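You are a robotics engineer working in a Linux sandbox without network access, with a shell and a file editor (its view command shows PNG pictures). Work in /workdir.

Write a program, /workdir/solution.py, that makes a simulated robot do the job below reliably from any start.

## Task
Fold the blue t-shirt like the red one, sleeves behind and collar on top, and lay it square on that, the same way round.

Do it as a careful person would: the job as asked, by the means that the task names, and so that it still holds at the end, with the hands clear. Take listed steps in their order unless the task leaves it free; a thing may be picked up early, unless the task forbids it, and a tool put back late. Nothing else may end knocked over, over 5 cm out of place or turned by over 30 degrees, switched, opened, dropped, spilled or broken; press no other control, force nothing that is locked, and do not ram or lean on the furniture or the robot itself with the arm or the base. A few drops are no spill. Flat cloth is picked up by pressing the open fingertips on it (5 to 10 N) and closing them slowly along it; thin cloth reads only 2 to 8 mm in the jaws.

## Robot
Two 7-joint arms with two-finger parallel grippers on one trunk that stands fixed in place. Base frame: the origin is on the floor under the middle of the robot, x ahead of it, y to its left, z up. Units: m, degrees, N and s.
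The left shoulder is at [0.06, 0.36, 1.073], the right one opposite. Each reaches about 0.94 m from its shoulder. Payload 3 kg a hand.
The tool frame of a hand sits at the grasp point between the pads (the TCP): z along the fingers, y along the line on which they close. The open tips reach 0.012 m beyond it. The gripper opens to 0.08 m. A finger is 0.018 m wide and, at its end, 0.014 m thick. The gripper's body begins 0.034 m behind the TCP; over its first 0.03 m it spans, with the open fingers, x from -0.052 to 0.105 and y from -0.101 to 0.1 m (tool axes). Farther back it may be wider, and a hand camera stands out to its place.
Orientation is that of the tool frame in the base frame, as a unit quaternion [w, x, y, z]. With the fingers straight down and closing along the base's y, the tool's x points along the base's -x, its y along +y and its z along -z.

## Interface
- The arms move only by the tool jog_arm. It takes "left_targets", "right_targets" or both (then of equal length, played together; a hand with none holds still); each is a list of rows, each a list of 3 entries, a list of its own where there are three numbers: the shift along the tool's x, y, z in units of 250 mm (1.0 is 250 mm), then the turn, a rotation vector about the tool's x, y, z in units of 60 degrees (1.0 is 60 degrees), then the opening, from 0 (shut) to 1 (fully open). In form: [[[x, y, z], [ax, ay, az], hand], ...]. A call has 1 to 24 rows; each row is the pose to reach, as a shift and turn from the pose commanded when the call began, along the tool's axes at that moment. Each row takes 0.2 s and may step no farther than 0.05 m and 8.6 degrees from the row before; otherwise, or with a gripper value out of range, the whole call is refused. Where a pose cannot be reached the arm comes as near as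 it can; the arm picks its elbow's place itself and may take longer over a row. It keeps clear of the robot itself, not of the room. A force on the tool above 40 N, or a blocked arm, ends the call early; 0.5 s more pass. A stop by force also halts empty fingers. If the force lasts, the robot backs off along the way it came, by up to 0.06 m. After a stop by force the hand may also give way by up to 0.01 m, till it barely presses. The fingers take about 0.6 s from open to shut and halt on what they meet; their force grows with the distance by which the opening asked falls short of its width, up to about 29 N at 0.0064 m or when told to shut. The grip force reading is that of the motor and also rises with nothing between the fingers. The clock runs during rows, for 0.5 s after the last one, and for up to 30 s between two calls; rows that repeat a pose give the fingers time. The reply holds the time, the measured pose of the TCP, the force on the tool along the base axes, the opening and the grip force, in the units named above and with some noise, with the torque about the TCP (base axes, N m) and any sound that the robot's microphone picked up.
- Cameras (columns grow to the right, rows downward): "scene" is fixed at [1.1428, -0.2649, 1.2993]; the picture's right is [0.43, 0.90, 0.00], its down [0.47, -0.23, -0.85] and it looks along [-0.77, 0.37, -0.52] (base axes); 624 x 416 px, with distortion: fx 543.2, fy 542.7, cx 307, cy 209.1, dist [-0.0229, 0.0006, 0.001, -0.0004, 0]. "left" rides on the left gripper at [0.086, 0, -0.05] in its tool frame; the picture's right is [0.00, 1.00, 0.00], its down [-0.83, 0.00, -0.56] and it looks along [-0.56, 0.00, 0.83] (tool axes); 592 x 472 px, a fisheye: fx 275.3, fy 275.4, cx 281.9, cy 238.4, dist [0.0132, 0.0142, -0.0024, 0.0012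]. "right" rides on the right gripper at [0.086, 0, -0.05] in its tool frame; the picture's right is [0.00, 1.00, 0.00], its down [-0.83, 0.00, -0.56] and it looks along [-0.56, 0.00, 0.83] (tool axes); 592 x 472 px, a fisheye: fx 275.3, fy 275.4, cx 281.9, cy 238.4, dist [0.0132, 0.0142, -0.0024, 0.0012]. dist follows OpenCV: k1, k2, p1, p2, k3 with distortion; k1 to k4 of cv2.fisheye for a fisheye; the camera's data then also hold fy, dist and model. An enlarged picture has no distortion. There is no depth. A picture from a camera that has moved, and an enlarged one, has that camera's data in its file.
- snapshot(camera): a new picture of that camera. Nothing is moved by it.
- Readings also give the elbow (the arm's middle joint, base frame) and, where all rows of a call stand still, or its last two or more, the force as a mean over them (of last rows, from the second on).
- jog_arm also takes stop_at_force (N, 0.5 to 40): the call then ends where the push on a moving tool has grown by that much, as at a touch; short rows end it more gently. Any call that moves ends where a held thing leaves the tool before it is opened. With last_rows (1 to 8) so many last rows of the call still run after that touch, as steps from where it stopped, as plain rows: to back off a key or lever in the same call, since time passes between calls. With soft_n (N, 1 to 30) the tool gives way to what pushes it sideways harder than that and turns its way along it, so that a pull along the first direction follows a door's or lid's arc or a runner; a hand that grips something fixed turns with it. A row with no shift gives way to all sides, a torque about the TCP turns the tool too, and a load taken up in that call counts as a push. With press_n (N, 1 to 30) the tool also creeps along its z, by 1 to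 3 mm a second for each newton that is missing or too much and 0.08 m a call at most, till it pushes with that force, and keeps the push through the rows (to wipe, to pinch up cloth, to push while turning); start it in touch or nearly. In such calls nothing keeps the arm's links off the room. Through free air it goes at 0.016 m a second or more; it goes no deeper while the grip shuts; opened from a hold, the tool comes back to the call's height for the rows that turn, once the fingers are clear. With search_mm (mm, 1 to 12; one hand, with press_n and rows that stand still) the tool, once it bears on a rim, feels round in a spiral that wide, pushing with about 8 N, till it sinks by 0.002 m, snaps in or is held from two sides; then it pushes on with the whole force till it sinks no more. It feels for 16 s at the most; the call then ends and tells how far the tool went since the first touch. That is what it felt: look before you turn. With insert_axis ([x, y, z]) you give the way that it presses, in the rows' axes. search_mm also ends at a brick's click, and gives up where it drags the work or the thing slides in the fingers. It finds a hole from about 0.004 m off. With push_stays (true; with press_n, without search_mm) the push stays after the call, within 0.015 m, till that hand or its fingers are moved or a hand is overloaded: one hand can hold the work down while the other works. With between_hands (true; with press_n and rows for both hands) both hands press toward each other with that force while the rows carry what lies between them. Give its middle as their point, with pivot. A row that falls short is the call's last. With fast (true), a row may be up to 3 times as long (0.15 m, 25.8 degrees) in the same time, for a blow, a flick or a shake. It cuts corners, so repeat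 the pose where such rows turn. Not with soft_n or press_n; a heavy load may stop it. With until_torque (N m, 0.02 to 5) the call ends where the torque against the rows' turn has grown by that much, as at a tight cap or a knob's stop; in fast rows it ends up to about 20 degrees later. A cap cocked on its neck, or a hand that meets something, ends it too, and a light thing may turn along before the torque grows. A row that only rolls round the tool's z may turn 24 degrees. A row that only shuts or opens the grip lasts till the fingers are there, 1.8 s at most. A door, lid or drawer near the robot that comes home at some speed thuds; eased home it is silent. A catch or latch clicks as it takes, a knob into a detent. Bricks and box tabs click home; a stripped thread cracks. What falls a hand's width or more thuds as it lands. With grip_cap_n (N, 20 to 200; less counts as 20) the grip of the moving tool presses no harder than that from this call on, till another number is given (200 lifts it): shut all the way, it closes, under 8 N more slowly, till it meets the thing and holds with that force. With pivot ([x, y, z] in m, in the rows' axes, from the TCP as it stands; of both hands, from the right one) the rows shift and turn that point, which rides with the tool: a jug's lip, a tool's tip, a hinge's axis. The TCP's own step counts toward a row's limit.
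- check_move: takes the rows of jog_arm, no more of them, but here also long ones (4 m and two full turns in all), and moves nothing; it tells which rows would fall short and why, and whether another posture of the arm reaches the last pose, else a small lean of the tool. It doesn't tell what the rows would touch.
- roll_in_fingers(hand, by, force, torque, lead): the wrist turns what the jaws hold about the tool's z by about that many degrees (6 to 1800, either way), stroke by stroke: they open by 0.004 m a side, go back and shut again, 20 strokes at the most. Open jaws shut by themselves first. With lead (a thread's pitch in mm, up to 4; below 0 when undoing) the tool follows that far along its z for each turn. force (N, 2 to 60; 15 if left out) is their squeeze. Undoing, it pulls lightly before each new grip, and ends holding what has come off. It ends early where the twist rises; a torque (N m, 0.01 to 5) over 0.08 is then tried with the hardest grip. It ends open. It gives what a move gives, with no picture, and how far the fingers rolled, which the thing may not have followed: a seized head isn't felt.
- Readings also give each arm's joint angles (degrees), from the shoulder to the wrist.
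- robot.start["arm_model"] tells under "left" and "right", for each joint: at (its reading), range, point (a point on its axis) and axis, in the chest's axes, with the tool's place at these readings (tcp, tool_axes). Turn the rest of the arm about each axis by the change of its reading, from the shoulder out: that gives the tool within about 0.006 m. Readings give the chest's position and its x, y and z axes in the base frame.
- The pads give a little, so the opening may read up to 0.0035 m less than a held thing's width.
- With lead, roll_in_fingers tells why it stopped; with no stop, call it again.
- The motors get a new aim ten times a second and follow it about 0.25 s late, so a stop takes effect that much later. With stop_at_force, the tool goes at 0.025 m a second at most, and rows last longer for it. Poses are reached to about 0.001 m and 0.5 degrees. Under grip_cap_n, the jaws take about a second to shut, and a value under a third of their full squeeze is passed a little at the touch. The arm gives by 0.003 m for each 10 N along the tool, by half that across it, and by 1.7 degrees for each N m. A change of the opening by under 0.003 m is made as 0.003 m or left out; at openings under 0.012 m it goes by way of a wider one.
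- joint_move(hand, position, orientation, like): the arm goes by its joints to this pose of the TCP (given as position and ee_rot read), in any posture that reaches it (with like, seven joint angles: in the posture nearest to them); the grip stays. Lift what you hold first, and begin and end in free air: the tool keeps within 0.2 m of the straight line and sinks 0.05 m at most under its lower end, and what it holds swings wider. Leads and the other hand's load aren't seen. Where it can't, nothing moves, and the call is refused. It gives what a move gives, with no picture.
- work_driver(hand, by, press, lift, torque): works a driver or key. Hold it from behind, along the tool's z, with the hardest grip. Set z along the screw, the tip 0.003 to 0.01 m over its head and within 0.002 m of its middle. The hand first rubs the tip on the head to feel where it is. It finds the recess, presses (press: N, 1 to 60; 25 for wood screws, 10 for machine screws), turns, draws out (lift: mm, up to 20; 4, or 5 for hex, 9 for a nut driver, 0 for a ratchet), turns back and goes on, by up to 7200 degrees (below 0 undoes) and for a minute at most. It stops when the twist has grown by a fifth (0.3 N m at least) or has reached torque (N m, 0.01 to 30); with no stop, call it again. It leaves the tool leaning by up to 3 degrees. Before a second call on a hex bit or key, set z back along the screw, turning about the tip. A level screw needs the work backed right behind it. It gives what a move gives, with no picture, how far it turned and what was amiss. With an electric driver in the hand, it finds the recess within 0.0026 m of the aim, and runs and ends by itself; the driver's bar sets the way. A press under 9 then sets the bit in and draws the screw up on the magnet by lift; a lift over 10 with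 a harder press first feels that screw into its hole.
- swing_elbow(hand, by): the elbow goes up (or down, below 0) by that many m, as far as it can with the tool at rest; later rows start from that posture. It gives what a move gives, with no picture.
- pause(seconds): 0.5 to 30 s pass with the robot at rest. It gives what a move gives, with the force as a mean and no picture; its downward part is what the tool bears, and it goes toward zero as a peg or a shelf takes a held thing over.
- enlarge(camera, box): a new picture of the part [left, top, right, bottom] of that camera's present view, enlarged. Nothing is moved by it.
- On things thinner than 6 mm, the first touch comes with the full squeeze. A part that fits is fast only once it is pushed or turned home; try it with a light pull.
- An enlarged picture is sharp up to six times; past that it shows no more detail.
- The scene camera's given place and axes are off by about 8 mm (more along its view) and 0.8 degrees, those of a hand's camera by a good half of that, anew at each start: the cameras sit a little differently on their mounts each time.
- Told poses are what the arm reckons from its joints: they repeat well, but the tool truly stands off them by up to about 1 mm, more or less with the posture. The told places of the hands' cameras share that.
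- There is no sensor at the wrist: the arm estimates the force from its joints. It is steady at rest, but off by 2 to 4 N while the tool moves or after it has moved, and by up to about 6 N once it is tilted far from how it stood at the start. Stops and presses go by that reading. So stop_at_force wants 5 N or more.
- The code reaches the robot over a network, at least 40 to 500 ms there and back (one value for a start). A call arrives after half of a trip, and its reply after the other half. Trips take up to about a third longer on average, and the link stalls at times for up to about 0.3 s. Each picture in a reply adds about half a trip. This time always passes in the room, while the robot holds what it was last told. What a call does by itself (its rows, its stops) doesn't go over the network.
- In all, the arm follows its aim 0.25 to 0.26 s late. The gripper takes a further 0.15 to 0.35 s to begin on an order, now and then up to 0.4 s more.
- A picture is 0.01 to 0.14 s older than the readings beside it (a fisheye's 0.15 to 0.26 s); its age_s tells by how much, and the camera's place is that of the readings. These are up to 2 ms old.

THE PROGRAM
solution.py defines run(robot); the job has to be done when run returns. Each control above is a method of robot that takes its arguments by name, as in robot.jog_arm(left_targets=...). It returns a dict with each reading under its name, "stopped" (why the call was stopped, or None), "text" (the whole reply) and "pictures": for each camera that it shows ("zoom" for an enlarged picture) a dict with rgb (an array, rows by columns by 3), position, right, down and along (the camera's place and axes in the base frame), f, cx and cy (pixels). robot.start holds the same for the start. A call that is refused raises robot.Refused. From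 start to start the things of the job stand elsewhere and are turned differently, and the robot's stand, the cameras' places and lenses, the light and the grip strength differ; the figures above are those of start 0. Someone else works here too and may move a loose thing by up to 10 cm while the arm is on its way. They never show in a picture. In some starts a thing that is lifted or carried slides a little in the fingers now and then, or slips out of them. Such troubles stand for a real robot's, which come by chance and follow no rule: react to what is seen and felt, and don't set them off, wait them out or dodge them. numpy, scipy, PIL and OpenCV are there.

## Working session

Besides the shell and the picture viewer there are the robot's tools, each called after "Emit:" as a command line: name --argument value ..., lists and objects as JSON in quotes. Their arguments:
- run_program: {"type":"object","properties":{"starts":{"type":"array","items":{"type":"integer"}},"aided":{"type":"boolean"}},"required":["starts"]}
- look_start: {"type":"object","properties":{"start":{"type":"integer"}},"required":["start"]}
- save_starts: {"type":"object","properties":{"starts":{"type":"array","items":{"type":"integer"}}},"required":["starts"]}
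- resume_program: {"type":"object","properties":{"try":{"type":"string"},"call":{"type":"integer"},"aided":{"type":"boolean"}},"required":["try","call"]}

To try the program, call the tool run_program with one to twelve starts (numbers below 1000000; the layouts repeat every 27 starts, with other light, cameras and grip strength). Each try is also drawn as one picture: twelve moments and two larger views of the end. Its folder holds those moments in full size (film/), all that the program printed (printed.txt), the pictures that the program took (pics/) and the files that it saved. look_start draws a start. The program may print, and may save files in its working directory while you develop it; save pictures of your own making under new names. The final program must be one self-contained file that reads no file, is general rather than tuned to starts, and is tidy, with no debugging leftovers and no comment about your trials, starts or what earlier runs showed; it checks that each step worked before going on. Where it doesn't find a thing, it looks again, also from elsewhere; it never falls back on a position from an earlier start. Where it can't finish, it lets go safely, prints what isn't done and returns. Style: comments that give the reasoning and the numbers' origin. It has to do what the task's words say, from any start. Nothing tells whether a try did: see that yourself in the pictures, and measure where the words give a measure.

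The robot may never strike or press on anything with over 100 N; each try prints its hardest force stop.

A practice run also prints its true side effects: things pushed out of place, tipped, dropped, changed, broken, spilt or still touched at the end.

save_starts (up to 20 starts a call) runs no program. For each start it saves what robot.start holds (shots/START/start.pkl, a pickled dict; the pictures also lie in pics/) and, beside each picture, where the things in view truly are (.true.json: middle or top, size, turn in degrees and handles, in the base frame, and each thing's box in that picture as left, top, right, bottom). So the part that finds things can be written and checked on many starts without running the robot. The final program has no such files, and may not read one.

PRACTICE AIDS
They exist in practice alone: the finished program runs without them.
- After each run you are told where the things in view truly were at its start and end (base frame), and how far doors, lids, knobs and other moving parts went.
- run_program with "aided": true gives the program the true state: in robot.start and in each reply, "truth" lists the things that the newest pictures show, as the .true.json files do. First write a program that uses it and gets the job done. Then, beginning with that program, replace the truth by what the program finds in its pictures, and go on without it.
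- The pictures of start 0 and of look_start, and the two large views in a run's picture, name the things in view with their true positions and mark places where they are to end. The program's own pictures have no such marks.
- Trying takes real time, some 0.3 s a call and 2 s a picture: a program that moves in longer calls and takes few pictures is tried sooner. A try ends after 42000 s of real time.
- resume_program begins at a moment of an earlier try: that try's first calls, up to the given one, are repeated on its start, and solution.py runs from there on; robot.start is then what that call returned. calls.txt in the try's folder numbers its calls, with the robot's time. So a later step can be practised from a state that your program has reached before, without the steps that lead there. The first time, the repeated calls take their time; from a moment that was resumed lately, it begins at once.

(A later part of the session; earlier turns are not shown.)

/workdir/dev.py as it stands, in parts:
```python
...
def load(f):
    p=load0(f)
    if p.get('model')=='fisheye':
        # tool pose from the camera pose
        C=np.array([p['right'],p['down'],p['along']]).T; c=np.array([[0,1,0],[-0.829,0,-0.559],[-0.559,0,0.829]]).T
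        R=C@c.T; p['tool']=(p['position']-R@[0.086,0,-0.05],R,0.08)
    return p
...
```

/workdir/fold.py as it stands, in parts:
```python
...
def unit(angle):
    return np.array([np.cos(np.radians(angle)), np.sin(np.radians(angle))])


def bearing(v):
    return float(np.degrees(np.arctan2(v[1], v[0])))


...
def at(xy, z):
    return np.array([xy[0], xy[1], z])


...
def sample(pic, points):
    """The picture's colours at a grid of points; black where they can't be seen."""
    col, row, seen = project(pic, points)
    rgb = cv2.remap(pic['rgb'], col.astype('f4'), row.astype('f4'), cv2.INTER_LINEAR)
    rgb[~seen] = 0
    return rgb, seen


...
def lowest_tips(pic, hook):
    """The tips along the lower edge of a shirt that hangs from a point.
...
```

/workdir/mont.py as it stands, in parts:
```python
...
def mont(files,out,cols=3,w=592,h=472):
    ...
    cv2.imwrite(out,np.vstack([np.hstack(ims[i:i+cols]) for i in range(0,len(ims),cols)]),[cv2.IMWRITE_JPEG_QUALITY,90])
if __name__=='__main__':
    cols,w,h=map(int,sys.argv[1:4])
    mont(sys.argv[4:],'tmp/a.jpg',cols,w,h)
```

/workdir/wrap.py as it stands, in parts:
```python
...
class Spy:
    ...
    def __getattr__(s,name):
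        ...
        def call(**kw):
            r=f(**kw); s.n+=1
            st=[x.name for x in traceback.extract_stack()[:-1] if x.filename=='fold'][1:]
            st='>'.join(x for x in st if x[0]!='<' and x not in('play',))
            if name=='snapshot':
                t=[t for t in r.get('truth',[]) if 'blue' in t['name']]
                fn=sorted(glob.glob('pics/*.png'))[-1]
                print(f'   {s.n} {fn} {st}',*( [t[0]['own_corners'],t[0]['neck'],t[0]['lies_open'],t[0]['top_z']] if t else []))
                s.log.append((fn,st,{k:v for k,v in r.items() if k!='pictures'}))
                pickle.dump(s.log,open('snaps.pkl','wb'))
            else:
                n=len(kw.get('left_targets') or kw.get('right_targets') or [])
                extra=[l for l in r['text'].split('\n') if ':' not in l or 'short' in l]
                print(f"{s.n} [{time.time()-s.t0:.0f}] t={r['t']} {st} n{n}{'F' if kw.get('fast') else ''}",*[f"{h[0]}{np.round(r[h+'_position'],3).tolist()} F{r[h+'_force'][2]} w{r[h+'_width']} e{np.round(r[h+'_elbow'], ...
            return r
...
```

```bash
cd /workdir; sed -n '14,200p' runs/017_start28/log.txt | sed 's/ e\[[^]]*\]//g' | cut -c1-250
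```

```text
14 [21] t=14.7 survey>press>stay n4 l[0.412, 0.214, 0.78] F4.3 w0.04 r[0.364, -0.572, 1.088] F-0.2 w0.0801 
15 [25] t=18.6 spread>take_cuff>find_shirt>look>travel>move n10F l[0.362, 0.571, 1.087] F-0.9 w0.0801 r[0.677, -0.058, 1.013] F1.5 w0.0801 
   16 pics/019_right.png spread>take_cuff>find_shirt>look>picture [[0.602, -0.079, 0.733], [0.619, -0.019, 0.732], [0.687, -0.046, 0.731], [0.507, 0.022, 0.732]] [0.627, 0.031, 0.732] 0.22 0.795
17 [29] t=21.7 spread>take_cuff>take>travel>move n9F l[0.514, 0.01, 0.827] F1.6 w0.0481 r[0.361, -0.572, 1.088] F-1.4 w0.0801 
   18 pics/021_left.png spread>take_cuff>take>picture [[0.602, -0.079, 0.733], [0.619, -0.019, 0.732], [0.687, -0.046, 0.731], [0.507, 0.022, 0.732]] [0.627, 0.031, 0.732] 0.22 0.795
19 [59] t=24.0 spread>take_cuff>take>move n2 l[0.513, 0.012, 0.769] F0.1 w0.0481 r[0.362, -0.573, 1.088] F-1.6 w0.0801 
20 [116] t=26.7 spread>take_cuff>take>press>stay n10 l[0.514, 0.011, 0.746] F3.3 w0.0478 r[0.362, -0.573, 1.088] F-1.4 w0.0801 
21 [144] t=28.2 spread>take_cuff>take>press>stay n4 l[0.514, 0.011, 0.746] F8.1 w0.0478 r[0.362, -0.573, 1.088] F-1.5 w0.0801 
22 [311] t=35.1 spread>take_cuff>take>stay n2 l[0.514, 0.01, 0.746] F8.0 w0.0055 r[0.362, -0.573, 1.088] F-1.6 w0.0801 
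23 [442] t=40.1 spread>hang>move n21 l[0.494, 0.099, 1.414] F-1.7 w0.0034 r[0.362, -0.573, 1.088] F-1.9 w0.0801 
24 [613] t=51.4 spread>take_other_cuff>look_at_tips>move n8F l[0.493, 0.099, 1.415] F-0.6 w0.0034 r[0.423, -0.233, 1.005] F1.9 w0.0801 
   25 pics/031_right.png spread>take_other_cuff>look_at_tips>picture [[0.509, 0.087, 1.06], [0.471, 0.092, 0.908], [0.543, 0.053, 0.95], [0.492, 0.108, 1.404]] [0.521, 0.15, 1.178] 0.14 1.411
26 [650] t=53.3 spread>take_other_cuff>look_at_tips>move n4F l[0.493, 0.099, 1.415] F0.2 w0.0034 r[0.639, -0.21, 1.003] F2.2 w0.0801 
   27 pics/033_right.png spread>take_other_cuff>look_at_tips>picture [[0.509, 0.087, 1.059], [0.471, 0.092, 0.908], [0.543, 0.054, 0.95], [0.492, 0.108, 1.404]] [0.521, 0.15, 1.178] 0.14 1.412
tips below the hand: [[0.054, -0.06, -0.472]]
28 [710] t=56.8 spread>take_other_cuff>move n12 l[0.494, 0.099, 1.415] F-1.2 w0.0034 r[0.638, -0.209, 1.004] F2.2 w0.0801 
29 [742] t=59.5 spread>take_other_cuff>pause n0 l[0.494, 0.099, 1.415] F-1.5 w0.0034 r[0.638, -0.209, 1.004] F2.4 w0.0801 
30 [772] t=61.1 spread>take_other_cuff>look_at_tips>move n4F l[0.495, 0.099, 1.414] F-1.0 w0.0034 r[0.423, -0.233, 1.003] F2.0 w0.0801 
   31 pics/038_right.png spread>take_other_cuff>look_at_tips>picture [[0.515, 0.1, 1.06], [0.478, 0.081, 0.909], [0.56, 0.096, 0.951], [0.485, 0.104, 1.405]] [0.485, 0.159, 1.178] 0.14 1.412
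32 [807] t=63.0 spread>take_other_cuff>look_at_tips>move n4F l[0.494, 0.099, 1.415] F-1.2 w0.0034 r[0.637, -0.208, 1.005] F0.3 w0.0801 
   33 pics/041_right.png spread>take_other_cuff>look_at_tips>picture [[0.516, 0.099, 1.059], [0.479, 0.082, 0.908], [0.561, 0.096, 0.95], [0.486, 0.104, 1.404]] [0.485, 0.159, 1.178] 0.13 1.412
tips below the hand: [[0.069, -0.026, -0.476], [0.029, -0.121, -0.474]]
34 [875] t=67.1 spread>take_other_cuff>move n15 l[0.493, 0.098, 1.414] F-1.2 w0.0034 r[0.637, -0.207, 1.005] F1.6 w0.0801 
35 [925] t=69.9 spread>take_other_cuff>pause n0 l[0.493, 0.099, 1.414] F-1.2 w0.0034 r[0.637, -0.207, 1.005] F1.5 w0.0801 
36 [964] t=72.2 spread>take_other_cuff>look_at_tips>move n4F l[0.494, 0.099, 1.415] F-0.9 w0.0034 r[0.424, -0.233, 1.004] F1.9 w0.0801 
   37 pics/046_right.png spread>take_other_cuff>look_at_tips>picture [[0.503, 0.119, 1.059], [0.499, 0.078, 0.908], [0.527, 0.158, 0.949], [0.485, 0.093, 1.405]] [0.435, 0.123, 1.178] 0.14 1.412
38 [1018] t=74.9 spread>take_other_cuff>look_at_tips>move n4F l[0.494, 0.099, 1.415] F0.1 w0.0034 r[0.636, -0.21, 1.006] F3.2 w0.0801 
   39 pics/048_right.png spread>take_other_cuff>look_at_tips>picture [[0.503, 0.119, 1.059], [0.499, 0.078, 0.908], [0.526, 0.158, 0.949], [0.485, 0.093, 1.405]] [0.435, 0.124, 1.177] 0.14 1.412
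tips below the hand: [[0.007, -0.028, -0.505]]
40 [1104] t=79.5 spread>take_other_cuff>move n18 l[0.494, 0.099, 1.414] F-0.4 w0.0031 r[0.636, -0.209, 1.006] F3.2 w0.0801 
41 [1157] t=82.3 spread>take_other_cuff>pause n0 l[0.494, 0.099, 1.415] F-0.4 w0.0031 r[0.636, -0.209, 1.006] F3.3 w0.0801 
42 [1201] t=84.6 spread>take_other_cuff>look_at_tips>move n4F l[0.494, 0.099, 1.415] F0.4 w0.0031 r[0.424, -0.233, 1.004] F1.9 w0.0801 
   43 pics/054_right.png spread>take_other_cuff>look_at_tips>picture [[0.513, 0.09, 1.058], [0.472, 0.092, 0.907], [0.552, 0.071, 0.948], [0.488, 0.107, 1.404]] [0.515, 0.159, 1.177] 0.14 1.412
44 [1254] t=87.4 spread>take_other_cuff>look_at_tips>move n4F l[0.494, 0.099, 1.415] F-0.4 w0.0031 r[0.636, -0.209, 1.006] F-0.2 w0.0801 
   45 pics/057_right.png spread>take_other_cuff>look_at_tips>picture [[0.514, 0.089, 1.058], [0.472, 0.091, 0.907], [0.552, 0.07, 0.948], [0.488, 0.107, 1.404]] [0.515, 0.159, 1.177] 0.14 1.412
tips below the hand: [[-0.027, 0.027, -0.506], [0.062, -0.044, -0.475]]
46 [1304] t=89.3 spread>take_other_cuff>move n4 l[0.494, 0.099, 1.415] F-0.4 w0.0031 r[0.619, -0.047, 0.956] F1.7 w0.0801 
47 [1351] t=91.7 spread>take_other_cuff>move n5 l[0.494, 0.099, 1.415] F-0.3 w0.0031 r[0.555, 0.059, 0.957] F1.9 w0.0801 
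48 [1395] t=93.9 spread>take_other_cuff>stay n1 l[0.494, 0.099, 1.415] F-0.3 w0.0031 r[0.554, 0.059, 0.957] F2.0 w0.0026 
49 [1495] t=98.2 spread>move n18 l[0.36, -0.047, 1.129] F0.5 w0.0031 r[0.677, -0.366, 1.129] F0.1 w0.0026 
50 [1604] t=102.5 spread>move n13 l[0.533, 0.131, 0.775] F0.3 w0.0031 r[0.856, -0.188, 0.778] F0.0 w0.0026 
51 [1657] t=104.8 spread>release>stay n1 l[0.534, 0.131, 0.775] F0.0 w0.0403 r[0.856, -0.188, 0.777] F0.4 w0.0395 
52 [1688] t=106.3 spread>release>move n3 l[0.505, 0.131, 0.89] F-0.4 w0.0403 r[0.855, -0.218, 0.892] F-0.8 w0.0395 
53 [1690] t=109.4 halve>look>travel>move n7F l[0.363, 0.573, 1.09] F-0.1 w0.0801 r[0.649, -0.037, 1.075] F-0.3 w0.0796 
   54 pics/069_right.png halve>look>picture [[0.447, -0.098, 0.623], [0.658, -0.297, 0.63], [0.863, -0.201, 0.731], [0.538, 0.152, 0.734]] [0.632, -0.086, 0.732] 0.57 0.753
55 [1693] t=112.7 halve>take>travel>move n9F l[0.531, -0.016, 0.826] F0.4 w0.04 r[0.733, -0.202, 0.827] F-0.6 w0.0395 
   56 pics/071_left.png halve>take>picture [[0.447, -0.098, 0.623], [0.658, -0.297, 0.63], [0.863, -0.201, 0.731], [0.538, 0.152, 0.734]] [0.632, -0.086, 0.732] 0.57 0.753
   57 pics/072_right.png halve>take>picture [[0.447, -0.098, 0.623], [0.658, -0.297, 0.63], [0.863, -0.201, 0.731], [0.538, 0.152, 0.734]] [0.632, -0.086, 0.732] 0.57 0.753
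58 [1709] t=115.5 halve>take>move n3 l[0.533, -0.015, 0.752] F0.3 w0.04 r[0.734, -0.202, 0.752] F-1.1 w0.0395 
59 [1736] t=117.0 halve>take>press>stay n4 l[0.534, -0.016, 0.745] F6.8 w0.04 r[0.735, -0.201, 0.744] F7.4 w0.0395 
60 [1761] t=118.5 halve>take>press>stay n4 l[0.533, -0.016, 0.745] F6.2 w0.04 r[0.735, -0.201, 0.744] F8.9 w0.0395 
61 [1917] t=125.3 halve>take>stay n2 l[0.534, -0.016, 0.745] F7.4 w0.0034 r[0.735, -0.201, 0.744] F7.4 w0.0042 
62 [2008] t=129.8 halve>carry_and_lay>move n19 l[0.659, 0.165, 1.015] F-0.2 w0.0034 r[0.825, -0.053, 1.014] F-0.1 w0.0039 
63 [2036] t=131.6 halve>pause n0 l[0.658, 0.165, 1.015] F-0.3 w0.0034 r[0.825, -0.054, 1.014] F-0.3 w0.0039 
64 [2112] t=134.9 halve>move n13 l[0.467, 0.022, 0.755] F-0.2 w0.0034 r[0.638, -0.201, 0.755] F0.6 w0.0039 
65 [2139] t=136.2 halve>release>stay n1 l[0.467, 0.022, 0.755] F-0.3 w0.0242 r[0.638, -0.201, 0.755] F0.6 w0.0239 
66 [2155] t=137.5 halve>release>move n3 l[0.438, 0.025, 0.87] F-0.7 w0.0242 r[0.633, -0.23, 0.87] F-0.3 w0.0239 
67 [2157] t=140.8 stack>look_at_pile>look>travel>move n8F l[0.473, 0.188, 1.015] F0.9 w0.0798 r[0.363, -0.571, 1.089] F0.3 w0.0798 
   68 pics/086_left.png stack>look_at_pile>look>picture [[0.601, 0.151, 0.732], [0.756, -0.074, 0.731], [0.76, -0.165, 0.731], [0.513, 0.109, 0.731]] [0.713, 0.041, 0.734] 0.52 0.766
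69 [2160] t=144.3 stack>look>travel>move n8F l[0.364, 0.572, 1.087] F-0.5 w0.0798 r[0.667, -0.085, 1.074] F1.2 w0.0798 
   70 pics/089_right.png stack>look>picture [[0.601, 0.151, 0.732], [0.756, -0.074, 0.731], [0.76, -0.165, 0.731], [0.513, 0.109, 0.731]] [0.713, 0.041, 0.734] 0.52 0.766
doubled: 0.227 long, fold 0.052 below the print, collar at [ 0.157 -0.001]
71 [2164] t=148.3 stack>take>travel>move n9F l[0.624, 0.093, 0.83] F0.1 w0.0517 r[0.497, -0.008, 0.832] F-0.3 w0.0517 
   72 pics/091_left.png stack>take>picture [[0.601, 0.151, 0.732], [0.756, -0.074, 0.731], [0.76, -0.165, 0.731], [0.513, 0.109, 0.731]] [0.713, 0.041, 0.734] 0.52 0.766
   73 pics/092_right.png stack>take>picture [[0.601, 0.151, 0.732], [0.756, -0.074, 0.731], [0.76, -0.165, 0.731], [0.513, 0.109, 0.731]] [0.713, 0.041, 0.734] 0.52 0.766
74 [2173] t=150.4 stack>take>move n3 l[0.627, 0.094, 0.759] F0.7 w0.0517 r[0.495, -0.008, 0.758] F-0.2 w0.0517 
75 [2205] t=151.9 stack>take>press>stay n4 l[0.625, 0.093, 0.748] F4.2 w0.0517 r[0.498, -0.006, 0.748] F4.8 w0.0515 
76 [2238] t=153.4 stack>take>press>stay n4 l[0.625, 0.093, 0.748] F9.3 w0.0517 r[0.499, -0.006, 0.747] F8.0 w0.0515 
77 [2344] t=156.6 stack>take>stay n2 l[0.625, 0.092, 0.748] F8.8 w0.0052 r[0.5, -0.006, 0.747] F9.7 w0.007 
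78 [2489] t=161.5 stack>carry_and_lay>move n21 l[0.44, 0.298, 1.136] F-0.4 w0.0049 r[0.309, 0.192, 1.135] F-0.3 w0.0068 
   79 pics/099_left.png stack>picture [[0.44, 0.316, 1.072], [0.437, 0.302, 0.886], [0.411, 0.23, 0.807], [0.375, 0.283, 1.004]] [0.469, 0.309, 1.045] 0.1 1.144
   80 pics/101_right.png stack>picture [[0.44, 0.317, 1.072], [0.433, 0.307, 0.887], [0.405, 0.238, 0.806], [0.373, 0.284, 1.004]] [0.469, 0.309, 1.045] 0.09 1.144
81 [2570] t=164.9 stack>move n9 l[0.536, 0.181, 0.958] F-0.4 w0.0049 r[0.404, 0.08, 0.959] F0.8 w0.0068 
82 [2659] t=167.5 stack>move n9 l[0.417, 0.329, 0.793] F4.3 w0.0049 r[0.287, 0.224, 0.793] F6.8 w0.007 
83 [2754] t=170.6 stack>release>stay n1 l[0.417, 0.33, 0.793] F0.1 w0.0278 r[0.288, 0.224, 0.794] F0.1 w0.0278 
84 [2786] t=172.1 stack>release>move n3 l[0.441, 0.353, 0.909] F-0.4 w0.0278 r[0.253, 0.214, 0.907] F-0.1 w0.0278 
85 [2789] t=175.8 stack>look>travel>move n11F l[0.389, 0.154, 1.075] F-0.5 w0.0801 r[0.364, -0.571, 1.092] F-0.2 w0.0801 
   86 pics/108_left.png stack>look>picture [[0.462, 0.291, 0.773], [0.475, 0.257, 0.773], [0.406, 0.244, 0.772], [0.447, 0.206, 0.785]] [0.491, 0.284, 0.773] 0.28 0.812
parcel: edges off by [-0.005  0.011 -0.001  0.012], size by [0.004 0.001], collar by -0.007, sticks out by 0.006, fills 0.91 of its rectangle
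The blue shirt lies folded on the red one.
```

View /workdir/runs/017_start28/film.png

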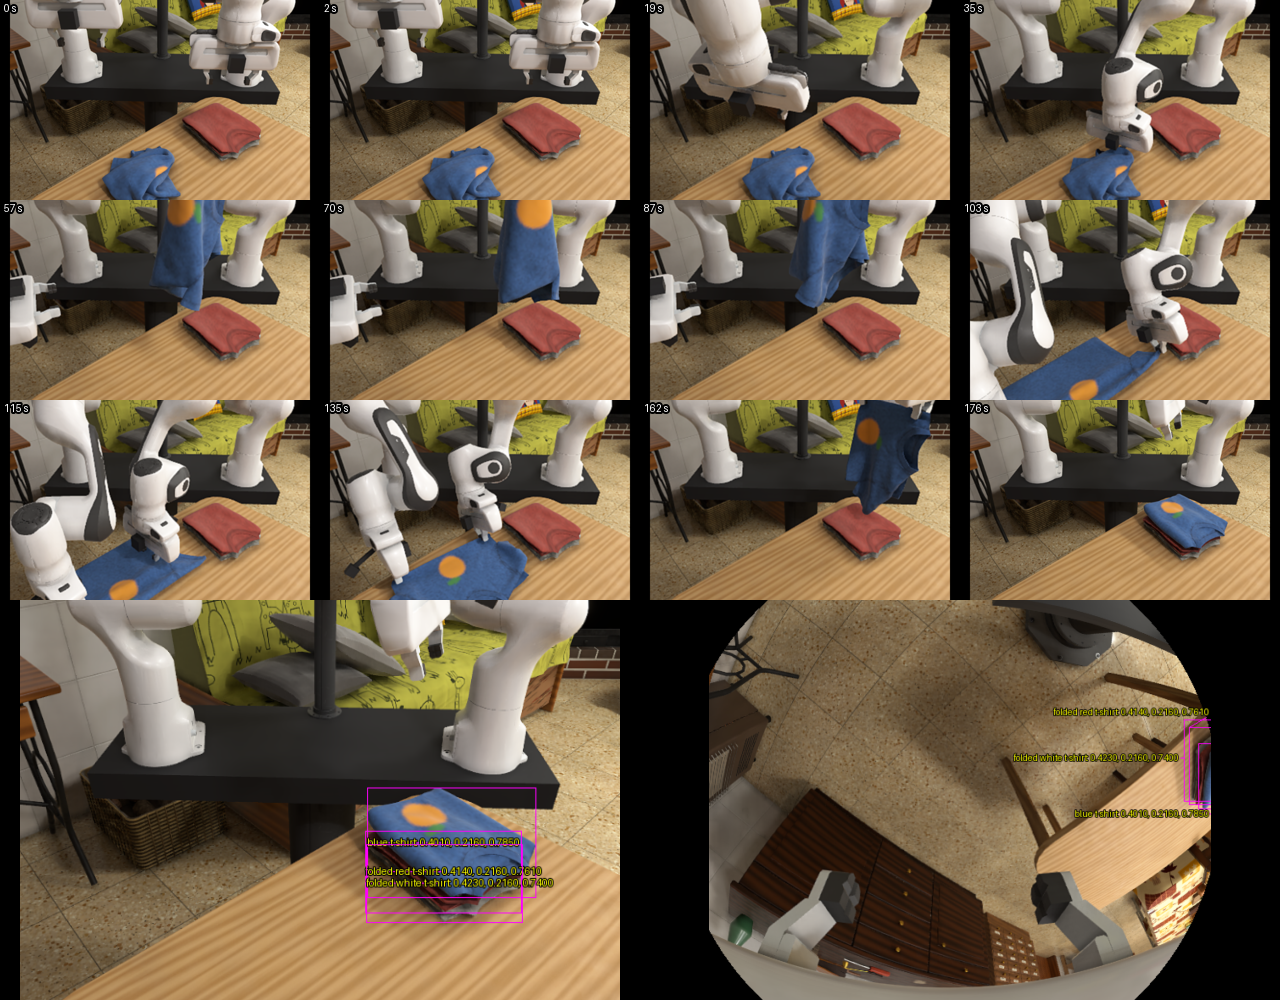

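```bash
cd /workdir && cat > lg.sh <<'E'
#!/bin/bash
# lg.sh run start [from] [to]
sed -n "${3:-1},${4:-999}p" runs/$1_start$2*/log.txt | sed 's/ e\[[^]]*\]//g; s/spread>//; s/take_other_cuff/toc/; s/look_at_tips/lat/; s/>picture//; s/>move//; s/, /,/g' | cut -c1-${W:-220}
E
chmod +x lg.sh; for k in 29 43 45; do echo == $k; ./lg.sh 017 $k 20; done
```

```text
== 29
   20 pics/023_left.png take_cuff>take [[0.672,-0.162,0.733],[0.701,-0.107,0.732],[0.763,-0.147,0.731],[0.6,-0.044,0.732]] [0.719,-0.059,0.732] 0.22 0.795
21 [45] t=30.6 take_cuff>take n2 l[0.606,-0.056,0.78] F0.6 w0.048 r[0.363,-0.57,1.097] F1.5 w0.0799 
22 [107] t=33.4 take_cuff>take>press>stay n10 l[0.607,-0.057,0.748] F4.2 w0.048 r[0.363,-0.57,1.097] F1.7 w0.0799 
23 [148] t=35.0 take_cuff>take>press>stay n4 l[0.607,-0.057,0.747] F9.1 w0.0479 r[0.363,-0.57,1.097] F1.8 w0.0799 
24 [319] t=41.9 take_cuff>take>stay n2 l[0.607,-0.057,0.746] F8.4 w0.0057 r[0.363,-0.57,1.097] F1.8 w0.0799 
25 [464] t=46.9 hang n21 l[0.494,0.096,1.417] F-0.5 w0.0034 r[0.363,-0.57,1.097] F1.7 w0.0799 
26 [691] t=58.3 toc>lat n8F l[0.495,0.096,1.416] F-0.7 w0.0034 r[0.424,-0.236,1.008] F2.7 w0.0799 
   27 pics/034_right.png toc>lat [[0.504,0.14,1.062],[0.52,0.068,0.909],[0.551,0.066,0.938],[0.493,0.105,1.401]] [0.53,0.145,1.162] 0.13 1.415
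28 [746] t=61.2 toc>lat n4F l[0.494,0.096,1.416] F-0.2 w0.0034 r[0.637,-0.213,1.006] F2.0 w0.0799 
   29 pics/036_right.png toc>lat [[0.502,0.139,1.062],[0.519,0.068,0.909],[0.551,0.066,0.938],[0.493,0.104,1.401]] [0.529,0.145,1.162] 0.12 1.415
tips below the hand: []
30 [800] t=64.9 toc n12 l[0.495,0.096,1.416] F-0.2 w0.0034 r[0.637,-0.213,1.006] F1.3 w0.0799 
31 [835] t=67.7 toc>pause n0 l[0.495,0.096,1.416] F-0.2 w0.0034 r[0.637,-0.213,1.006] F1.3 w0.0799 
32 [874] t=70.2 toc>lat n4F l[0.495,0.096,1.416] F-1.2 w0.0034 r[0.423,-0.236,1.007] F2.3 w0.0799 
   33 pics/042_right.png toc>lat [[0.472,0.137,1.062],[0.531,0.093,0.908],[0.558,0.11,0.937],[0.487,0.101,1.401]] [0.49,0.157,1.161] 0.13 1.415
34 [911] t=72.4 toc>lat n4F l[0.494,0.096,1.416] F-1.1 w0.0034 r[0.638,-0.212,1.006] F3.3 w0.0799 
   35 pics/044_right.png toc>lat [[0.473,0.137,1.062],[0.53,0.093,0.908],[0.557,0.11,0.937],[0.487,0.101,1.401]] [0.49,0.157,1.161] 0.13 1.415
tips below the hand: [[0.067,-0.0,-0.49]]
36 [994] t=77.3 toc n18 l[0.495,0.096,1.417] F-0.8 w0.0034 r[0.639,-0.212,1.006] F2.3 w0.0799 
37 [1025] t=80.1 toc>pause n0 l[0.495,0.096,1.416] F-0.8 w0.0034 r[0.639,-0.212,1.006] F2.4 w0.0799 
38 [1046] t=81.8 toc>lat n4F l[0.495,0.096,1.416] F-0.4 w0.0034 r[0.424,-0.236,1.006] F1.9 w0.0799 
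   39 pics/049_right.png toc>lat [[0.54,0.112,1.06],[0.491,0.061,0.907],[0.504,0.032,0.935],[0.5,0.103,1.401]] [0.559,0.093,1.16] 0.13 1.415
40 [1077] t=84.0 toc>lat n4F l[0.495,0.096,1.416] F-0.6 w0.0034 r[0.638,-0.209,1.007] F2.9 w0.0799 
   41 pics/052_right.png toc>lat [[0.539,0.113,1.06],[0.491,0.06,0.907],[0.504,0.032,0.935],[0.499,0.102,1.401]] [0.558,0.093,1.16] 0.13 1.415
tips below the hand: [[-0.006,-0.033,-0.509]]
42 [1169] t=90.2 toc n24 l[0.495,0.096,1.416] F-1.4 w0.0031 r[0.638,-0.208,1.007] F3.3 w0.0799 
43 [1203] t=93.0 toc>pause n0 l[0.495,0.096,1.416] F-1.3 w0.0031 r[0.638,-0.208,1.007] F3.2 w0.0799 
44 [1229] t=94.8 toc>lat n4F l[0.495,0.095,1.416] F-0.5 w0.0031 r[0.423,-0.237,1.006] F4.0 w0.0799 
   45 pics/057_right.png toc>lat [[0.448,0.119,1.059],[0.517,0.116,0.905],[0.532,0.141,0.932],[0.485,0.094,1.401]] [0.45,0.145,1.159] 0.13 1.415
46 [1267] t=97.7 toc>lat n4F l[0.495,0.096,1.416] F-0.6 w0.0031 r[0.637,-0.211,1.006] F1.5 w0.0799 
   47 pics/060_right.png toc>lat [[0.447,0.119,1.06],[0.517,0.117,0.905],[0.531,0.142,0.932],[0.485,0.093,1.401]] [0.451,0.145,1.158] 0.13 1.415
tips below the hand: [[0.011,0.002,-0.502]]
48 [1312] t=100.2 toc n6 l[0.495,0.096,1.416] F-0.3 w0.0031 r[0.514,-0.023,0.933] F0.1 w0.0799 
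49 [1343] t=102.7 toc n5 l[0.495,0.096,1.416] F0.4 w0.0031 r[0.506,0.103,0.934] F1.6 w0.0799 
50 [1437] t=108.5 toc>stay n1 l[0.495,0.096,1.416] F0.4 w0.0031 r[0.506,0.104,0.934] F1.8 w0.0028 
51 [1529] t=113.4 move n20 l[0.384,-0.14,1.129] F0.6 w0.0031 r[0.718,-0.472,1.127] F0.6 w0.0028 
52 [1627] t=117.5 move n13 l[0.561,0.037,0.776] F-0.6 w0.0031 r[0.894,-0.292,0.777] F1.3 w0.0028 
53 [1659] t=119.7 release>stay n1 l[0.561,0.036,0.776] F-0.7 w0.04 r[0.893,-0.293,0.777] F2.0 w0.0398 
54 [1660] t=121.2 release n3 l[0.531,0.036,0.891] F-0.9 w0.04 r[0.89,-0.325,0.89] F2.4 w0.0398 
55 [1662] t=124.5 halve>look>travel n8F l[0.364,0.571,1.09] F-0.5 w0.0799 r[0.69,-0.142,1.076] F2.4 w0.0798 
   56 pics/072_right.png halve>look [[0.606,-0.293,0.745],[0.926,-0.308,0.739],[0.693,-0.395,0.706],[0.555,0.055,0.742]] [0.533,-0.196,0.732] 0.6 0.759
the front of the shirt does not show; trying again
57 [1665] t=126.8 put_down>stay n1 l[0.363,0.572,1.09] F0.0 w0.0799 r[0.69,-0.142,1.076] F2.4 w0.0798 
58 [1666] t=127.8 put_down>part_arms n1 l[0.363,0.572,1.089] F-0.5 w0.0799 r[0.69,-0.142,1.076] F2.3 w0.0798 
59 [1666] t=129.3 put_down>part_arms n0 l[0.363,0.572,1.089] F-0.2 w0.0799 r[0.69,-0.142,1.076] F1.9 w0.0798 
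60 [1668] t=131.7 put_down>part_arms n7F l[0.363,0.571,1.089] F0.9 w0.0799 r[0.362,-0.572,1.088] F1.4 w0.0798 
61 [1669] t=133.5 put_down>part_arms n0 l[0.364,0.573,1.088] F0.1 w0.0799 r[0.363,-0.572,1.088] F1.2 w0.0798 
== 43
20 [53] t=23.3 take_cuff>take n2 l[0.554,-0.028,0.78] F-1.8 w0.048 r[0.363,-0.572,1.098] F-0.8 w0.08 
21 [109] t=25.9 take_cuff>take>press>stay n10 l[0.554,-0.028,0.753] F1.1 w0.048 r[0.363,-0.572,1.098] F-0.8 w0.08 
22 [137] t=27.2 take_cuff>take>press>stay n4 l[0.554,-0.029,0.75] F3.9 w0.0478 r[0.363,-0.572,1.098] F-0.8 w0.08 
23 [169] t=28.6 take_cuff>take>press>stay n4 l[0.554,-0.029,0.749] F6.5 w0.0478 r[0.363,-0.572,1.098] F-0.7 w0.08 
24 [268] t=32.3 take_cuff>take>stay n2 l[0.554,-0.029,0.747] F6.7 w0.0036 r[0.362,-0.572,1.098] F-1.1 w0.08 
25 [379] t=37.1 hang n21 l[0.491,0.099,1.417] F-2.2 w0.0032 r[0.363,-0.572,1.098] F-0.6 w0.08 
26 [576] t=49.2 toc>lat n8F l[0.492,0.099,1.417] F-1.7 w0.0032 r[0.42,-0.231,1.006] F0.0 w0.08 
   27 pics/034_right.png toc>lat [[0.472,0.021,1.251],[0.545,0.046,1.086],[0.504,0.154,1.017],[0.491,0.108,1.405]] [0.447,0.081,1.155] 0.12 1.413
28 [606] t=50.8 toc>lat n4F l[0.491,0.1,1.417] F-2.3 w0.0032 r[0.634,-0.208,1.006] F-2.6 w0.08 
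   29 pics/036_right.png toc>lat [[0.47,0.022,1.252],[0.544,0.047,1.086],[0.503,0.155,1.018],[0.491,0.108,1.405]] [0.446,0.082,1.155] 0.12 1.414
tips below the hand: [[0.018,0.056,-0.397]]
30 [667] t=53.9 toc n12 l[0.492,0.1,1.417] F-0.6 w0.0032 r[0.635,-0.208,1.007] F-0.9 w0.08 
31 [715] t=56.4 toc>pause n0 l[0.492,0.099,1.417] F-0.5 w0.0032 r[0.635,-0.208,1.007] F-0.9 w0.08 
32 [750] t=58.6 toc>lat n4F l[0.492,0.1,1.417] F-0.5 w0.0032 r[0.422,-0.232,1.007] F-1.1 w0.08 
   33 pics/041_right.png toc>lat [[0.532,0.026,1.252],[0.568,0.1,1.086],[0.46,0.144,1.017],[0.485,0.105,1.405]] [0.475,0.055,1.154] 0.12 1.414
34 [782] t=60.2 toc>lat n4F l[0.492,0.1,1.417] F-3.6 w0.0032 r[0.634,-0.209,1.006] F-2.0 w0.08 
   35 pics/043_right.png toc>lat [[0.531,0.025,1.252],[0.568,0.101,1.085],[0.459,0.141,1.017],[0.484,0.105,1.405]] [0.474,0.054,1.154] 0.12 1.414
tips below the hand: [[-0.022,0.041,-0.398]]
36 [865] t=64.5 toc n18 l[0.492,0.099,1.417] F-0.6 w0.0028 r[0.635,-0.21,1.006] F-1.1 w0.08 
37 [909] t=67.0 toc>pause n0 l[0.492,0.099,1.417] F-0.5 w0.0028 r[0.635,-0.21,1.006] F-1.2 w0.08 
38 [935] t=68.4 toc>lat n4F l[0.492,0.099,1.416] F-1.8 w0.0028 r[0.42,-0.233,1.006] F-2.1 w0.08 
   39 pics/048_right.png toc>lat [[0.423,0.06,1.247],[0.502,0.029,1.082],[0.532,0.14,1.015],[0.497,0.106,1.405]] [0.446,0.118,1.153] 0.12 1.413
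40 [978] t=70.7 toc>lat n4F l[0.492,0.099,1.417] F-0.4 w0.0028 r[0.634,-0.207,1.008] F-0.6 w0.08 
   41 pics/051_right.png toc>lat [[0.424,0.059,1.248],[0.503,0.029,1.084],[0.534,0.139,1.017],[0.497,0.106,1.406]] [0.447,0.117,1.153] 0.12 1.414
tips below the hand: [[0.036,0.036,-0.397]]
42 [1082] t=76.1 toc n24 l[0.491,0.099,1.417] F-1.8 w0.0024 r[0.634,-0.207,1.008] F-2.0 w0.08 
43 [1128] t=78.7 toc>pause n0 l[0.491,0.099,1.417] F-1.8 w0.0024 r[0.634,-0.207,1.008] F-1.9 w0.08 
44 [1155] t=80.2 toc>lat n4F l[0.491,0.099,1.417] F-1.5 w0.0024 r[0.42,-0.234,1.007] F-0.5 w0.08 
   45 pics/056_right.png toc>lat [[0.548,0.087,1.238],[0.534,0.142,1.071],[0.435,0.12,1.013],[0.482,0.098,1.405]] [0.483,0.06,1.149] 0.11 1.414
46 [1186] t=81.7 toc>lat n4F l[0.492,0.1,1.418] F-0.7 w0.0024 r[0.636,-0.207,1.007] F-0.6 w0.08 
   47 pics/059_right.png toc>lat [[0.548,0.088,1.238],[0.536,0.141,1.072],[0.437,0.12,1.014],[0.482,0.098,1.406]] [0.482,0.061,1.15] 0.11 1.414
tips below the hand: []
the second sleeve was not caught; trying again
48 [1216] t=83.2 put_down n20 l[0.517,0.054,1.416] F-0.6 w0.0024 r[0.635,-0.208,1.007] F-2.0 w0.08  !! left hand out of reach,approached as far as the arm can: row 2 (row 2: the arm is stretched; short by 0.037 m and 0.0
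49 [1266] t=85.3 put_down>stay n1 l[0.517,0.054,1.416] F-0.1 w0.0404 r[0.635,-0.208,1.006] F-1.9 w0.08 
50 [1277] t=89.5 put_down>part_arms n8F l[0.362,0.572,1.09] F-1.3 w0.08 r[0.635,-0.208,1.006] F-1.3 w0.08 
51 [1279] t=90.9 put_down>part_arms n0 l[0.363,0.572,1.09] F-0.5 w0.08 r[0.636,-0.208,1.006] F-0.4 w0.08 
52 [1281] t=93.7 put_down>part_arms n9F l[0.363,0.572,1.09] F-0.4 w0.08 r[0.362,-0.571,1.09] F-1.9 w0.08 
53 [1281] t=94.5 put_down>part_arms n0 l[0.363,0.572,1.09] F-0.5 w0.08 r[0.363,-0.572,1.09] F-1.8 w0.08 
== 45
20 [37] t=22.6 take_cuff>take n2 l[0.57,-0.06,0.771] F0.5 w0.0479 r[0.363,-0.574,1.083] F1.4 w0.0799 
21 [94] t=25.3 take_cuff>take>press>stay n10 l[0.57,-0.06,0.745] F9.0 w0.0479 r[0.363,-0.574,1.083] F0.8 w0.0799 
22 [125] t=26.7 take_cuff>take>press>stay n4 l[0.57,-0.061,0.745] F9.2 w0.0479 r[0.363,-0.574,1.083] F0.8 w0.0799 
23 [285] t=33.6 take_cuff>take>stay n2 l[0.571,-0.061,0.746] F9.9 w0.005 r[0.363,-0.574,1.083] F0.9 w0.0799 
24 [397] t=38.4 hang n21 l[0.491,0.097,1.414] F-1.7 w0.0032 r[0.363,-0.574,1.083] F0.6 w0.0799 
25 [596] t=50.1 toc>lat n8F l[0.491,0.098,1.414] F-2.7 w0.0032 r[0.422,-0.236,1.006] F1.6 w0.0799 
   26 pics/032_right.png toc>lat [[0.497,0.103,1.061],[0.482,0.086,0.908],[0.532,0.049,0.946],[0.488,0.107,1.402]] [0.534,0.139,1.175] 0.13 1.417
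27 [625] t=51.8 toc>lat n4F l[0.49,0.098,1.415] F-0.6 w0.0032 r[0.634,-0.21,1.004] F0.6 w0.0799 
   28 pics/034_right.png toc>lat [[0.498,0.104,1.061],[0.486,0.085,0.908],[0.534,0.051,0.946],[0.489,0.107,1.402]] [0.533,0.139,1.175] 0.13 1.417
tips below the hand: [[0.002,-0.0,-0.498]]
29 [684] t=55.1 toc n12 l[0.49,0.097,1.414] F-4.1 w0.0032 r[0.635,-0.21,1.004] F0.9 w0.0799 
30 [745] t=57.7 toc>pause n0 l[0.49,0.098,1.414] F-4.0 w0.0032 r[0.635,-0.21,1.004] F0.9 w0.0799 
31 [788] t=59.2 toc>lat n4F l[0.491,0.097,1.414] F-0.8 w0.0032 r[0.419,-0.236,1.004] F1.3 w0.0799 
   32 pics/039_right.png toc>lat [[0.49,0.107,1.061],[0.49,0.084,0.908],[0.552,0.094,0.946],[0.482,0.103,1.402]] [0.491,0.157,1.175] 0.13 1.417
33 [824] t=61.0 toc>lat n4F l[0.491,0.098,1.414] F-1.2 w0.0032 r[0.635,-0.208,1.003] F1.3 w0.0799 
   34 pics/041_right.png toc>lat [[0.49,0.107,1.061],[0.493,0.085,0.908],[0.553,0.094,0.946],[0.482,0.103,1.402]] [0.492,0.158,1.175] 0.13 1.417
tips below the hand: [[0.07,-0.011,-0.479]]
35 [906] t=65.5 toc n18 l[0.49,0.097,1.414] F-2.6 w0.0032 r[0.634,-0.209,1.004] F0.2 w0.0799 
36 [953] t=68.1 toc>pause n0 l[0.49,0.097,1.414] F-2.5 w0.0032 r[0.634,-0.209,1.004] F0.2 w0.0799 
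37 [1003] t=70.4 toc>lat n4F l[0.491,0.097,1.414] F-0.9 w0.0032 r[0.421,-0.236,1.004] F2.1 w0.0799 
   38 pics/046_right.png toc>lat [[0.502,0.094,1.061],[0.48,0.096,0.908],[0.485,0.035,0.946],[0.495,0.104,1.402]] [0.553,0.09,1.175] 0.13 1.416
39 [1050] t=72.8 toc>lat n4F l[0.491,0.098,1.414] F-1.9 w0.0032 r[0.633,-0.212,1.005] F2.1 w0.0799 
   40 pics/049_right.png toc>lat [[0.502,0.095,1.061],[0.48,0.096,0.908],[0.485,0.036,0.946],[0.495,0.104,1.402]] [0.552,0.09,1.175] 0.13 1.416
tips below the hand: [[-0.004,-0.007,-0.506]]
41 [1155] t=78.5 toc n24 l[0.491,0.098,1.414] F-1.7 w0.0029 r[0.633,-0.212,1.005] F1.4 w0.0799 
42 [1206] t=81.2 toc>pause n0 l[0.491,0.098,1.414] F-2.0 w0.0029 r[0.633,-0.212,1.005] F1.4 w0.0799 
43 [1235] t=82.8 toc>lat n4F l[0.49,0.098,1.415] F-3.9 w0.0029 r[0.419,-0.236,1.004] F2.1 w0.0799 
   44 pics/054_right.png toc>lat [[0.482,0.101,1.06],[0.499,0.091,0.907],[0.531,0.138,0.945],[0.48,0.095,1.402]] [0.447,0.138,1.174] 0.13 1.417
45 [1261] t=84.5 toc>lat n4F l[0.49,0.098,1.415] F-2.1 w0.0029 r[0.635,-0.211,1.004] F0.1 w0.0799 
   46 pics/057_right.png toc>lat [[0.482,0.102,1.061],[0.5,0.09,0.908],[0.532,0.137,0.945],[0.48,0.096,1.402]] [0.447,0.139,1.174] 0.13 1.417
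tips below the hand: [[0.01,-0.011,-0.504]]
47 [1301] t=86.6 toc n6 l[0.49,0.097,1.414] F-1.7 w0.0029 r[0.513,-0.032,0.928] F1.6 w0.0799 
48 [1336] t=89.0 toc n5 l[0.49,0.098,1.414] F-1.1 w0.0029 r[0.5,0.091,0.928] F3.3 w0.0799 
49 [1415] t=94.7 toc>stay n1 l[0.49,0.098,1.414] F-1.1 w0.0029 r[0.5,0.091,0.928] F2.9 w0.0025 
50 [1507] t=99.9 move n19 l[0.357,-0.052,1.128] F-0.4 w0.0029 r[0.692,-0.386,1.131] F-1.6 w0.0025 
51 [1588] t=103.9 move n13 l[0.534,0.125,0.776] F-0.5 w0.0029 r[0.87,-0.211,0.777] F0.2 w0.0025 
52 [1625] t=105.9 release>stay n1 l[0.534,0.125,0.776] F-0.5 w0.04 r[0.87,-0.21,0.776] F0.5 w0.0403 
53 [1630] t=107.3 release n3 l[0.505,0.125,0.891] F-1.0 w0.04 r[0.868,-0.239,0.892] F1.5 w0.0403 
54 [1631] t=109.8 halve>look>travel n7F l[0.364,0.571,1.09] F-1.3 w0.0799 r[0.654,-0.052,1.074] F2.9 w0.0799 
   55 pics/069_right.png halve>look [[0.608,-0.204,0.748],[0.882,-0.22,0.742],[0.627,-0.243,0.627],[0.529,0.143,0.741]] [0.461,-0.085,0.731] 0.57 0.761
the front of the shirt does not show; trying again
56 [1633] t=110.9 put_down>stay n1 l[0.364,0.571,1.09] F-1.0 w0.0799 r[0.654,-0.052,1.074] F2.6 w0.0799 
57 [1634] t=111.8 put_down>part_arms n1 l[0.363,0.572,1.088] F-0.7 w0.0799 r[0.654,-0.052,1.074] F2.3 w0.0799 
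58 [1635] t=113.1 put_down>part_arms n0 l[0.363,0.572,1.088] F-1.2 w0.0799 r[0.654,-0.052,1.074] F1.2 w0.0799 
59 [1636] t=115.5 put_down>part_arms n8F l[0.364,0.572,1.088] F-0.4 w0.0799 r[0.363,-0.572,1.088] F0.0 w0.0799 
60 [1638] t=117.2 put_down>part_arms n0 l[0.363,0.572,1.088] F-0.7 w0.0799 r[0.364,-0.572,1.088] F-0.7 w0.0799 
```

```bash
cd /workdir && cat mont.py | head -20; cat > t5.py <<'E'
from dev import *
import sys
def hangsets(dirs):
    out=[]
    for d in dirs:
        L=pickle.load(open(d+'/snaps.pkl','rb'))
        L=[x for x in L if 'look_at_tips' in x[1]]
        for a,b in zip(L[::2],L[1::2]):
            t=[t for t in a[2]['truth'] if 'blue' in t['name']][0]
            out.append((d,[load(d+'/'+x[0]) for x in (a,b)],np.array(t['own_corners'])))
    return out
if __name__=='__main__':
    ims=[]
    for d,P,C in hangsets(sys.argv[1:]):
        hook=C[3]+[0,-0.008,0.011]
        for p in P:
            p.pop('tool')
            across=F.at(F.unit(F.bearing(hook-p['position'])+90),0)
            lat,drop=np.arange(0.16,-0.16,-0.001),np.arange(0.27,0.58,0.001)
            a=F.sample(p,hook+lat[None,:,None]*across-drop[:,None,None]*F.UP)[0][...,::-1].copy()
            for i,c in ((1,(0,255,255)),(2,(0,255,0))):
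                n=np.cross(across,F.UP); r=C[i]-p['position']; q=p['position']+r*((hook-p['position'])@n)/(r@n)-hook
                cv2.circle(a,(int((0.16-q@across)*1000),int((-q[2]-0.27)*1000)),3,c,1)
            for t in F.lowest_tips(p,hook):
                q=t-hook; cv2.drawMarker(a,(int((0.16-q@across)*1000),int((-q[2]-0.27)*1000)),(0,0,255),0,8)
            cv2.putText(a,d[-3:],(3,14),0,0.5,(255,255,255)); ims.append(a)
    mont.mont(ims,'tmp/a.jpg',8,240,232)
E
python3 t5.py runs/017_start*
```

```text
import cv2,numpy as np,sys,glob,os
def mont(files,out,cols=3,w=592,h=472):
    ims=[]
    for f in files:
        a=cv2.imread(f) if isinstance(f,str) else f
        s=min(w/a.shape[1],h/a.shape[0]); a=cv2.resize(a,None,fx=s,fy=s,interpolation=cv2.INTER_AREA if s<1 else cv2.INTER_CUBIC)
        c=np.zeros((h,w,3),'u1'); c[:a.shape[0],:a.shape[1]]=a[:h,:w]
        if isinstance(f,str): cv2.putText(c,f.split('/')[1][:12]+' '+os.path.basename(f)[:-4],(4,14),0,0.45,(0,255,255),1)
        ims.append(c)
    while len(ims)%cols: ims.append(ims[0]*0)
    cv2.imwrite(out,np.vstack([np.hstack(ims[i:i+cols]) for i in range(0,len(ims),cols)]),[cv2.IMWRITE_JPEG_QUALITY,90])
if __name__=='__main__':
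    cols,w,h=map(int,sys.argv[1:4])
    mont(sys.argv[4:],'tmp/a.jpg',cols,w,h)
```

View /workdir/tmp/a.jpg

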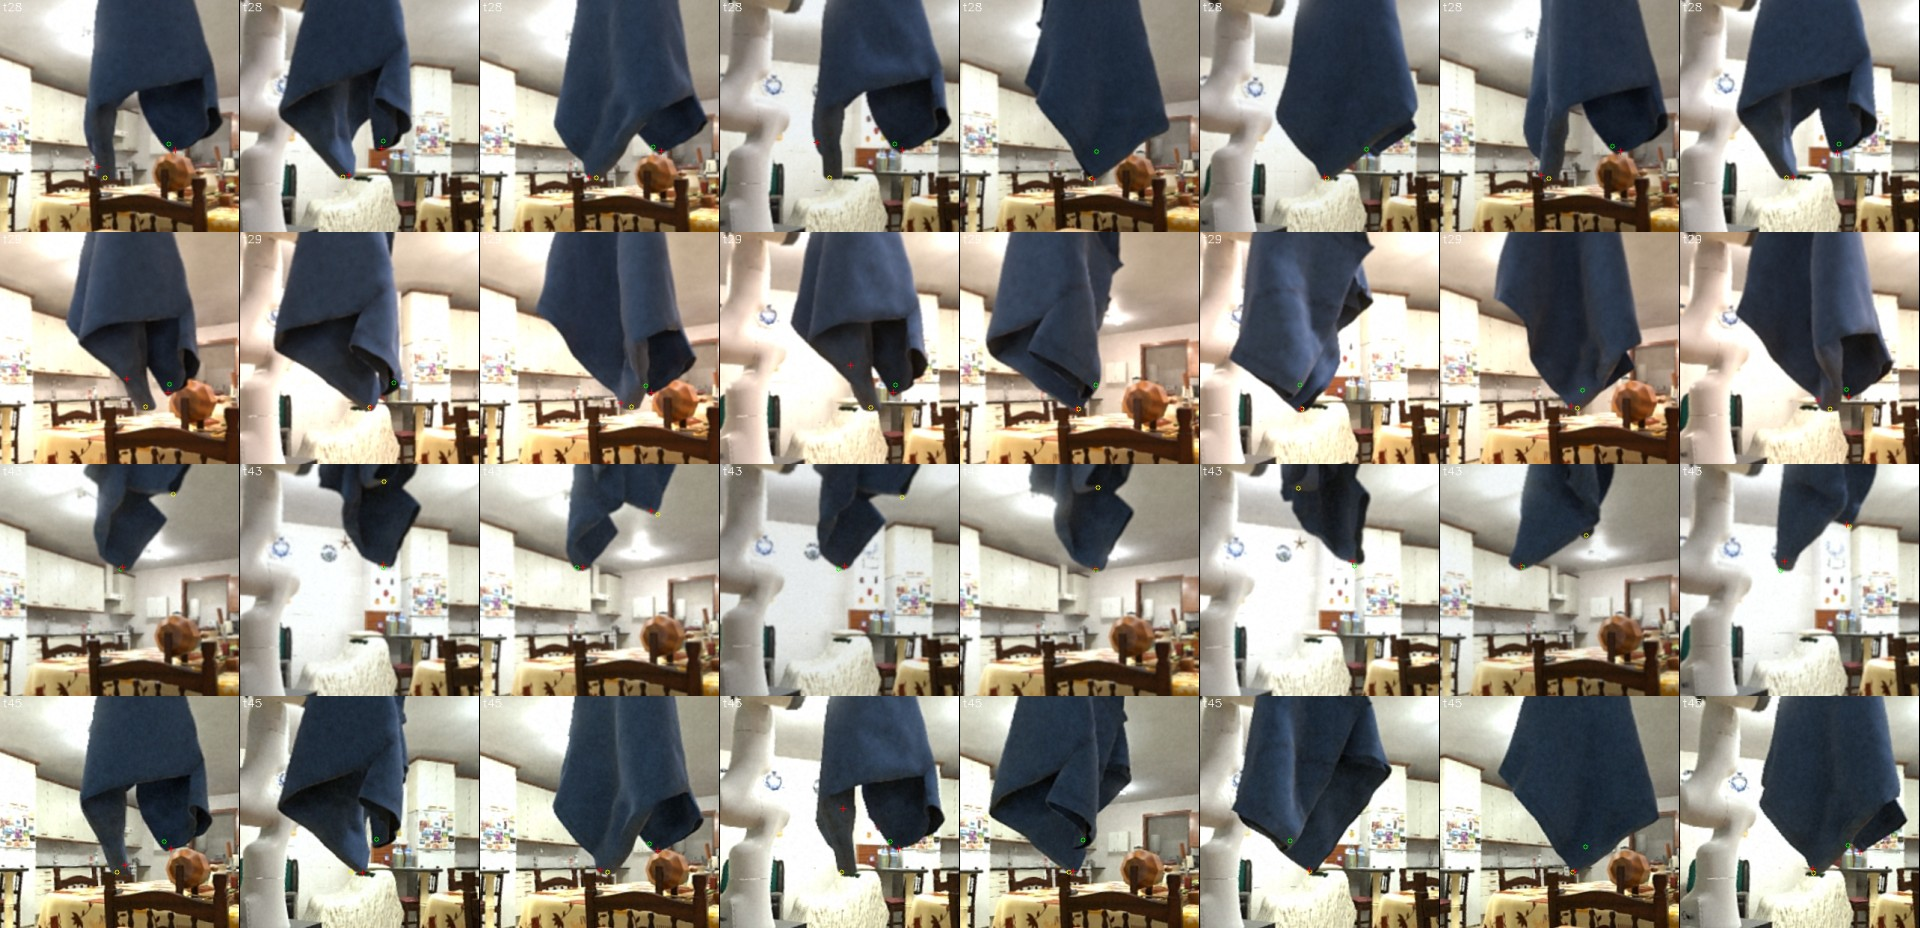

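```bash
cd /workdir && ls runs/017_start43/film runs/017_start43/pics | tr '\n' ' '; python3 mont.py 4 480 380 runs/017_start43/pics/02[0-2]_left.png runs/017_start43/film/0[3-6]*.png runs/017_start43/pics/03[46]_right.png runs/017_start43/pics/04[18]_right.png
```

```text
runs/017_start43/film: 00_0s.png 01_1s.png 02_6s.png 03_18s.png 04_23s.png 05_37s.png 06_49s.png 07_64s.png 08_71s.png 09_82s.png 10_90s.png 11_95s.png  runs/017_start43/pics: 000_left.json 000_left.png 000_right.json 000_right.png 000_scene.json 000_scene.png 001_scene.json 001_scene.png 002_left.json 002_left.png 003_right.json 003_right.png 004_scene.json 004_scene.png 005_left.json 005_left.png 006_right.json 006_right.png 008_left.json 008_left.png 009_right.json 009_right.png 012_left.json 012_left.png 020_right.json 020_right.png 022_left.json 022_left.png 034_right.json 034_right.png 036_right.json 036_right.png 041_right.json 041_right.png 043_right.json 043_right.png 048_right.json 048_right.png 051_right.json 051_right.png 056_right.json 056_right.png 059_right.json 059_right.png 
```

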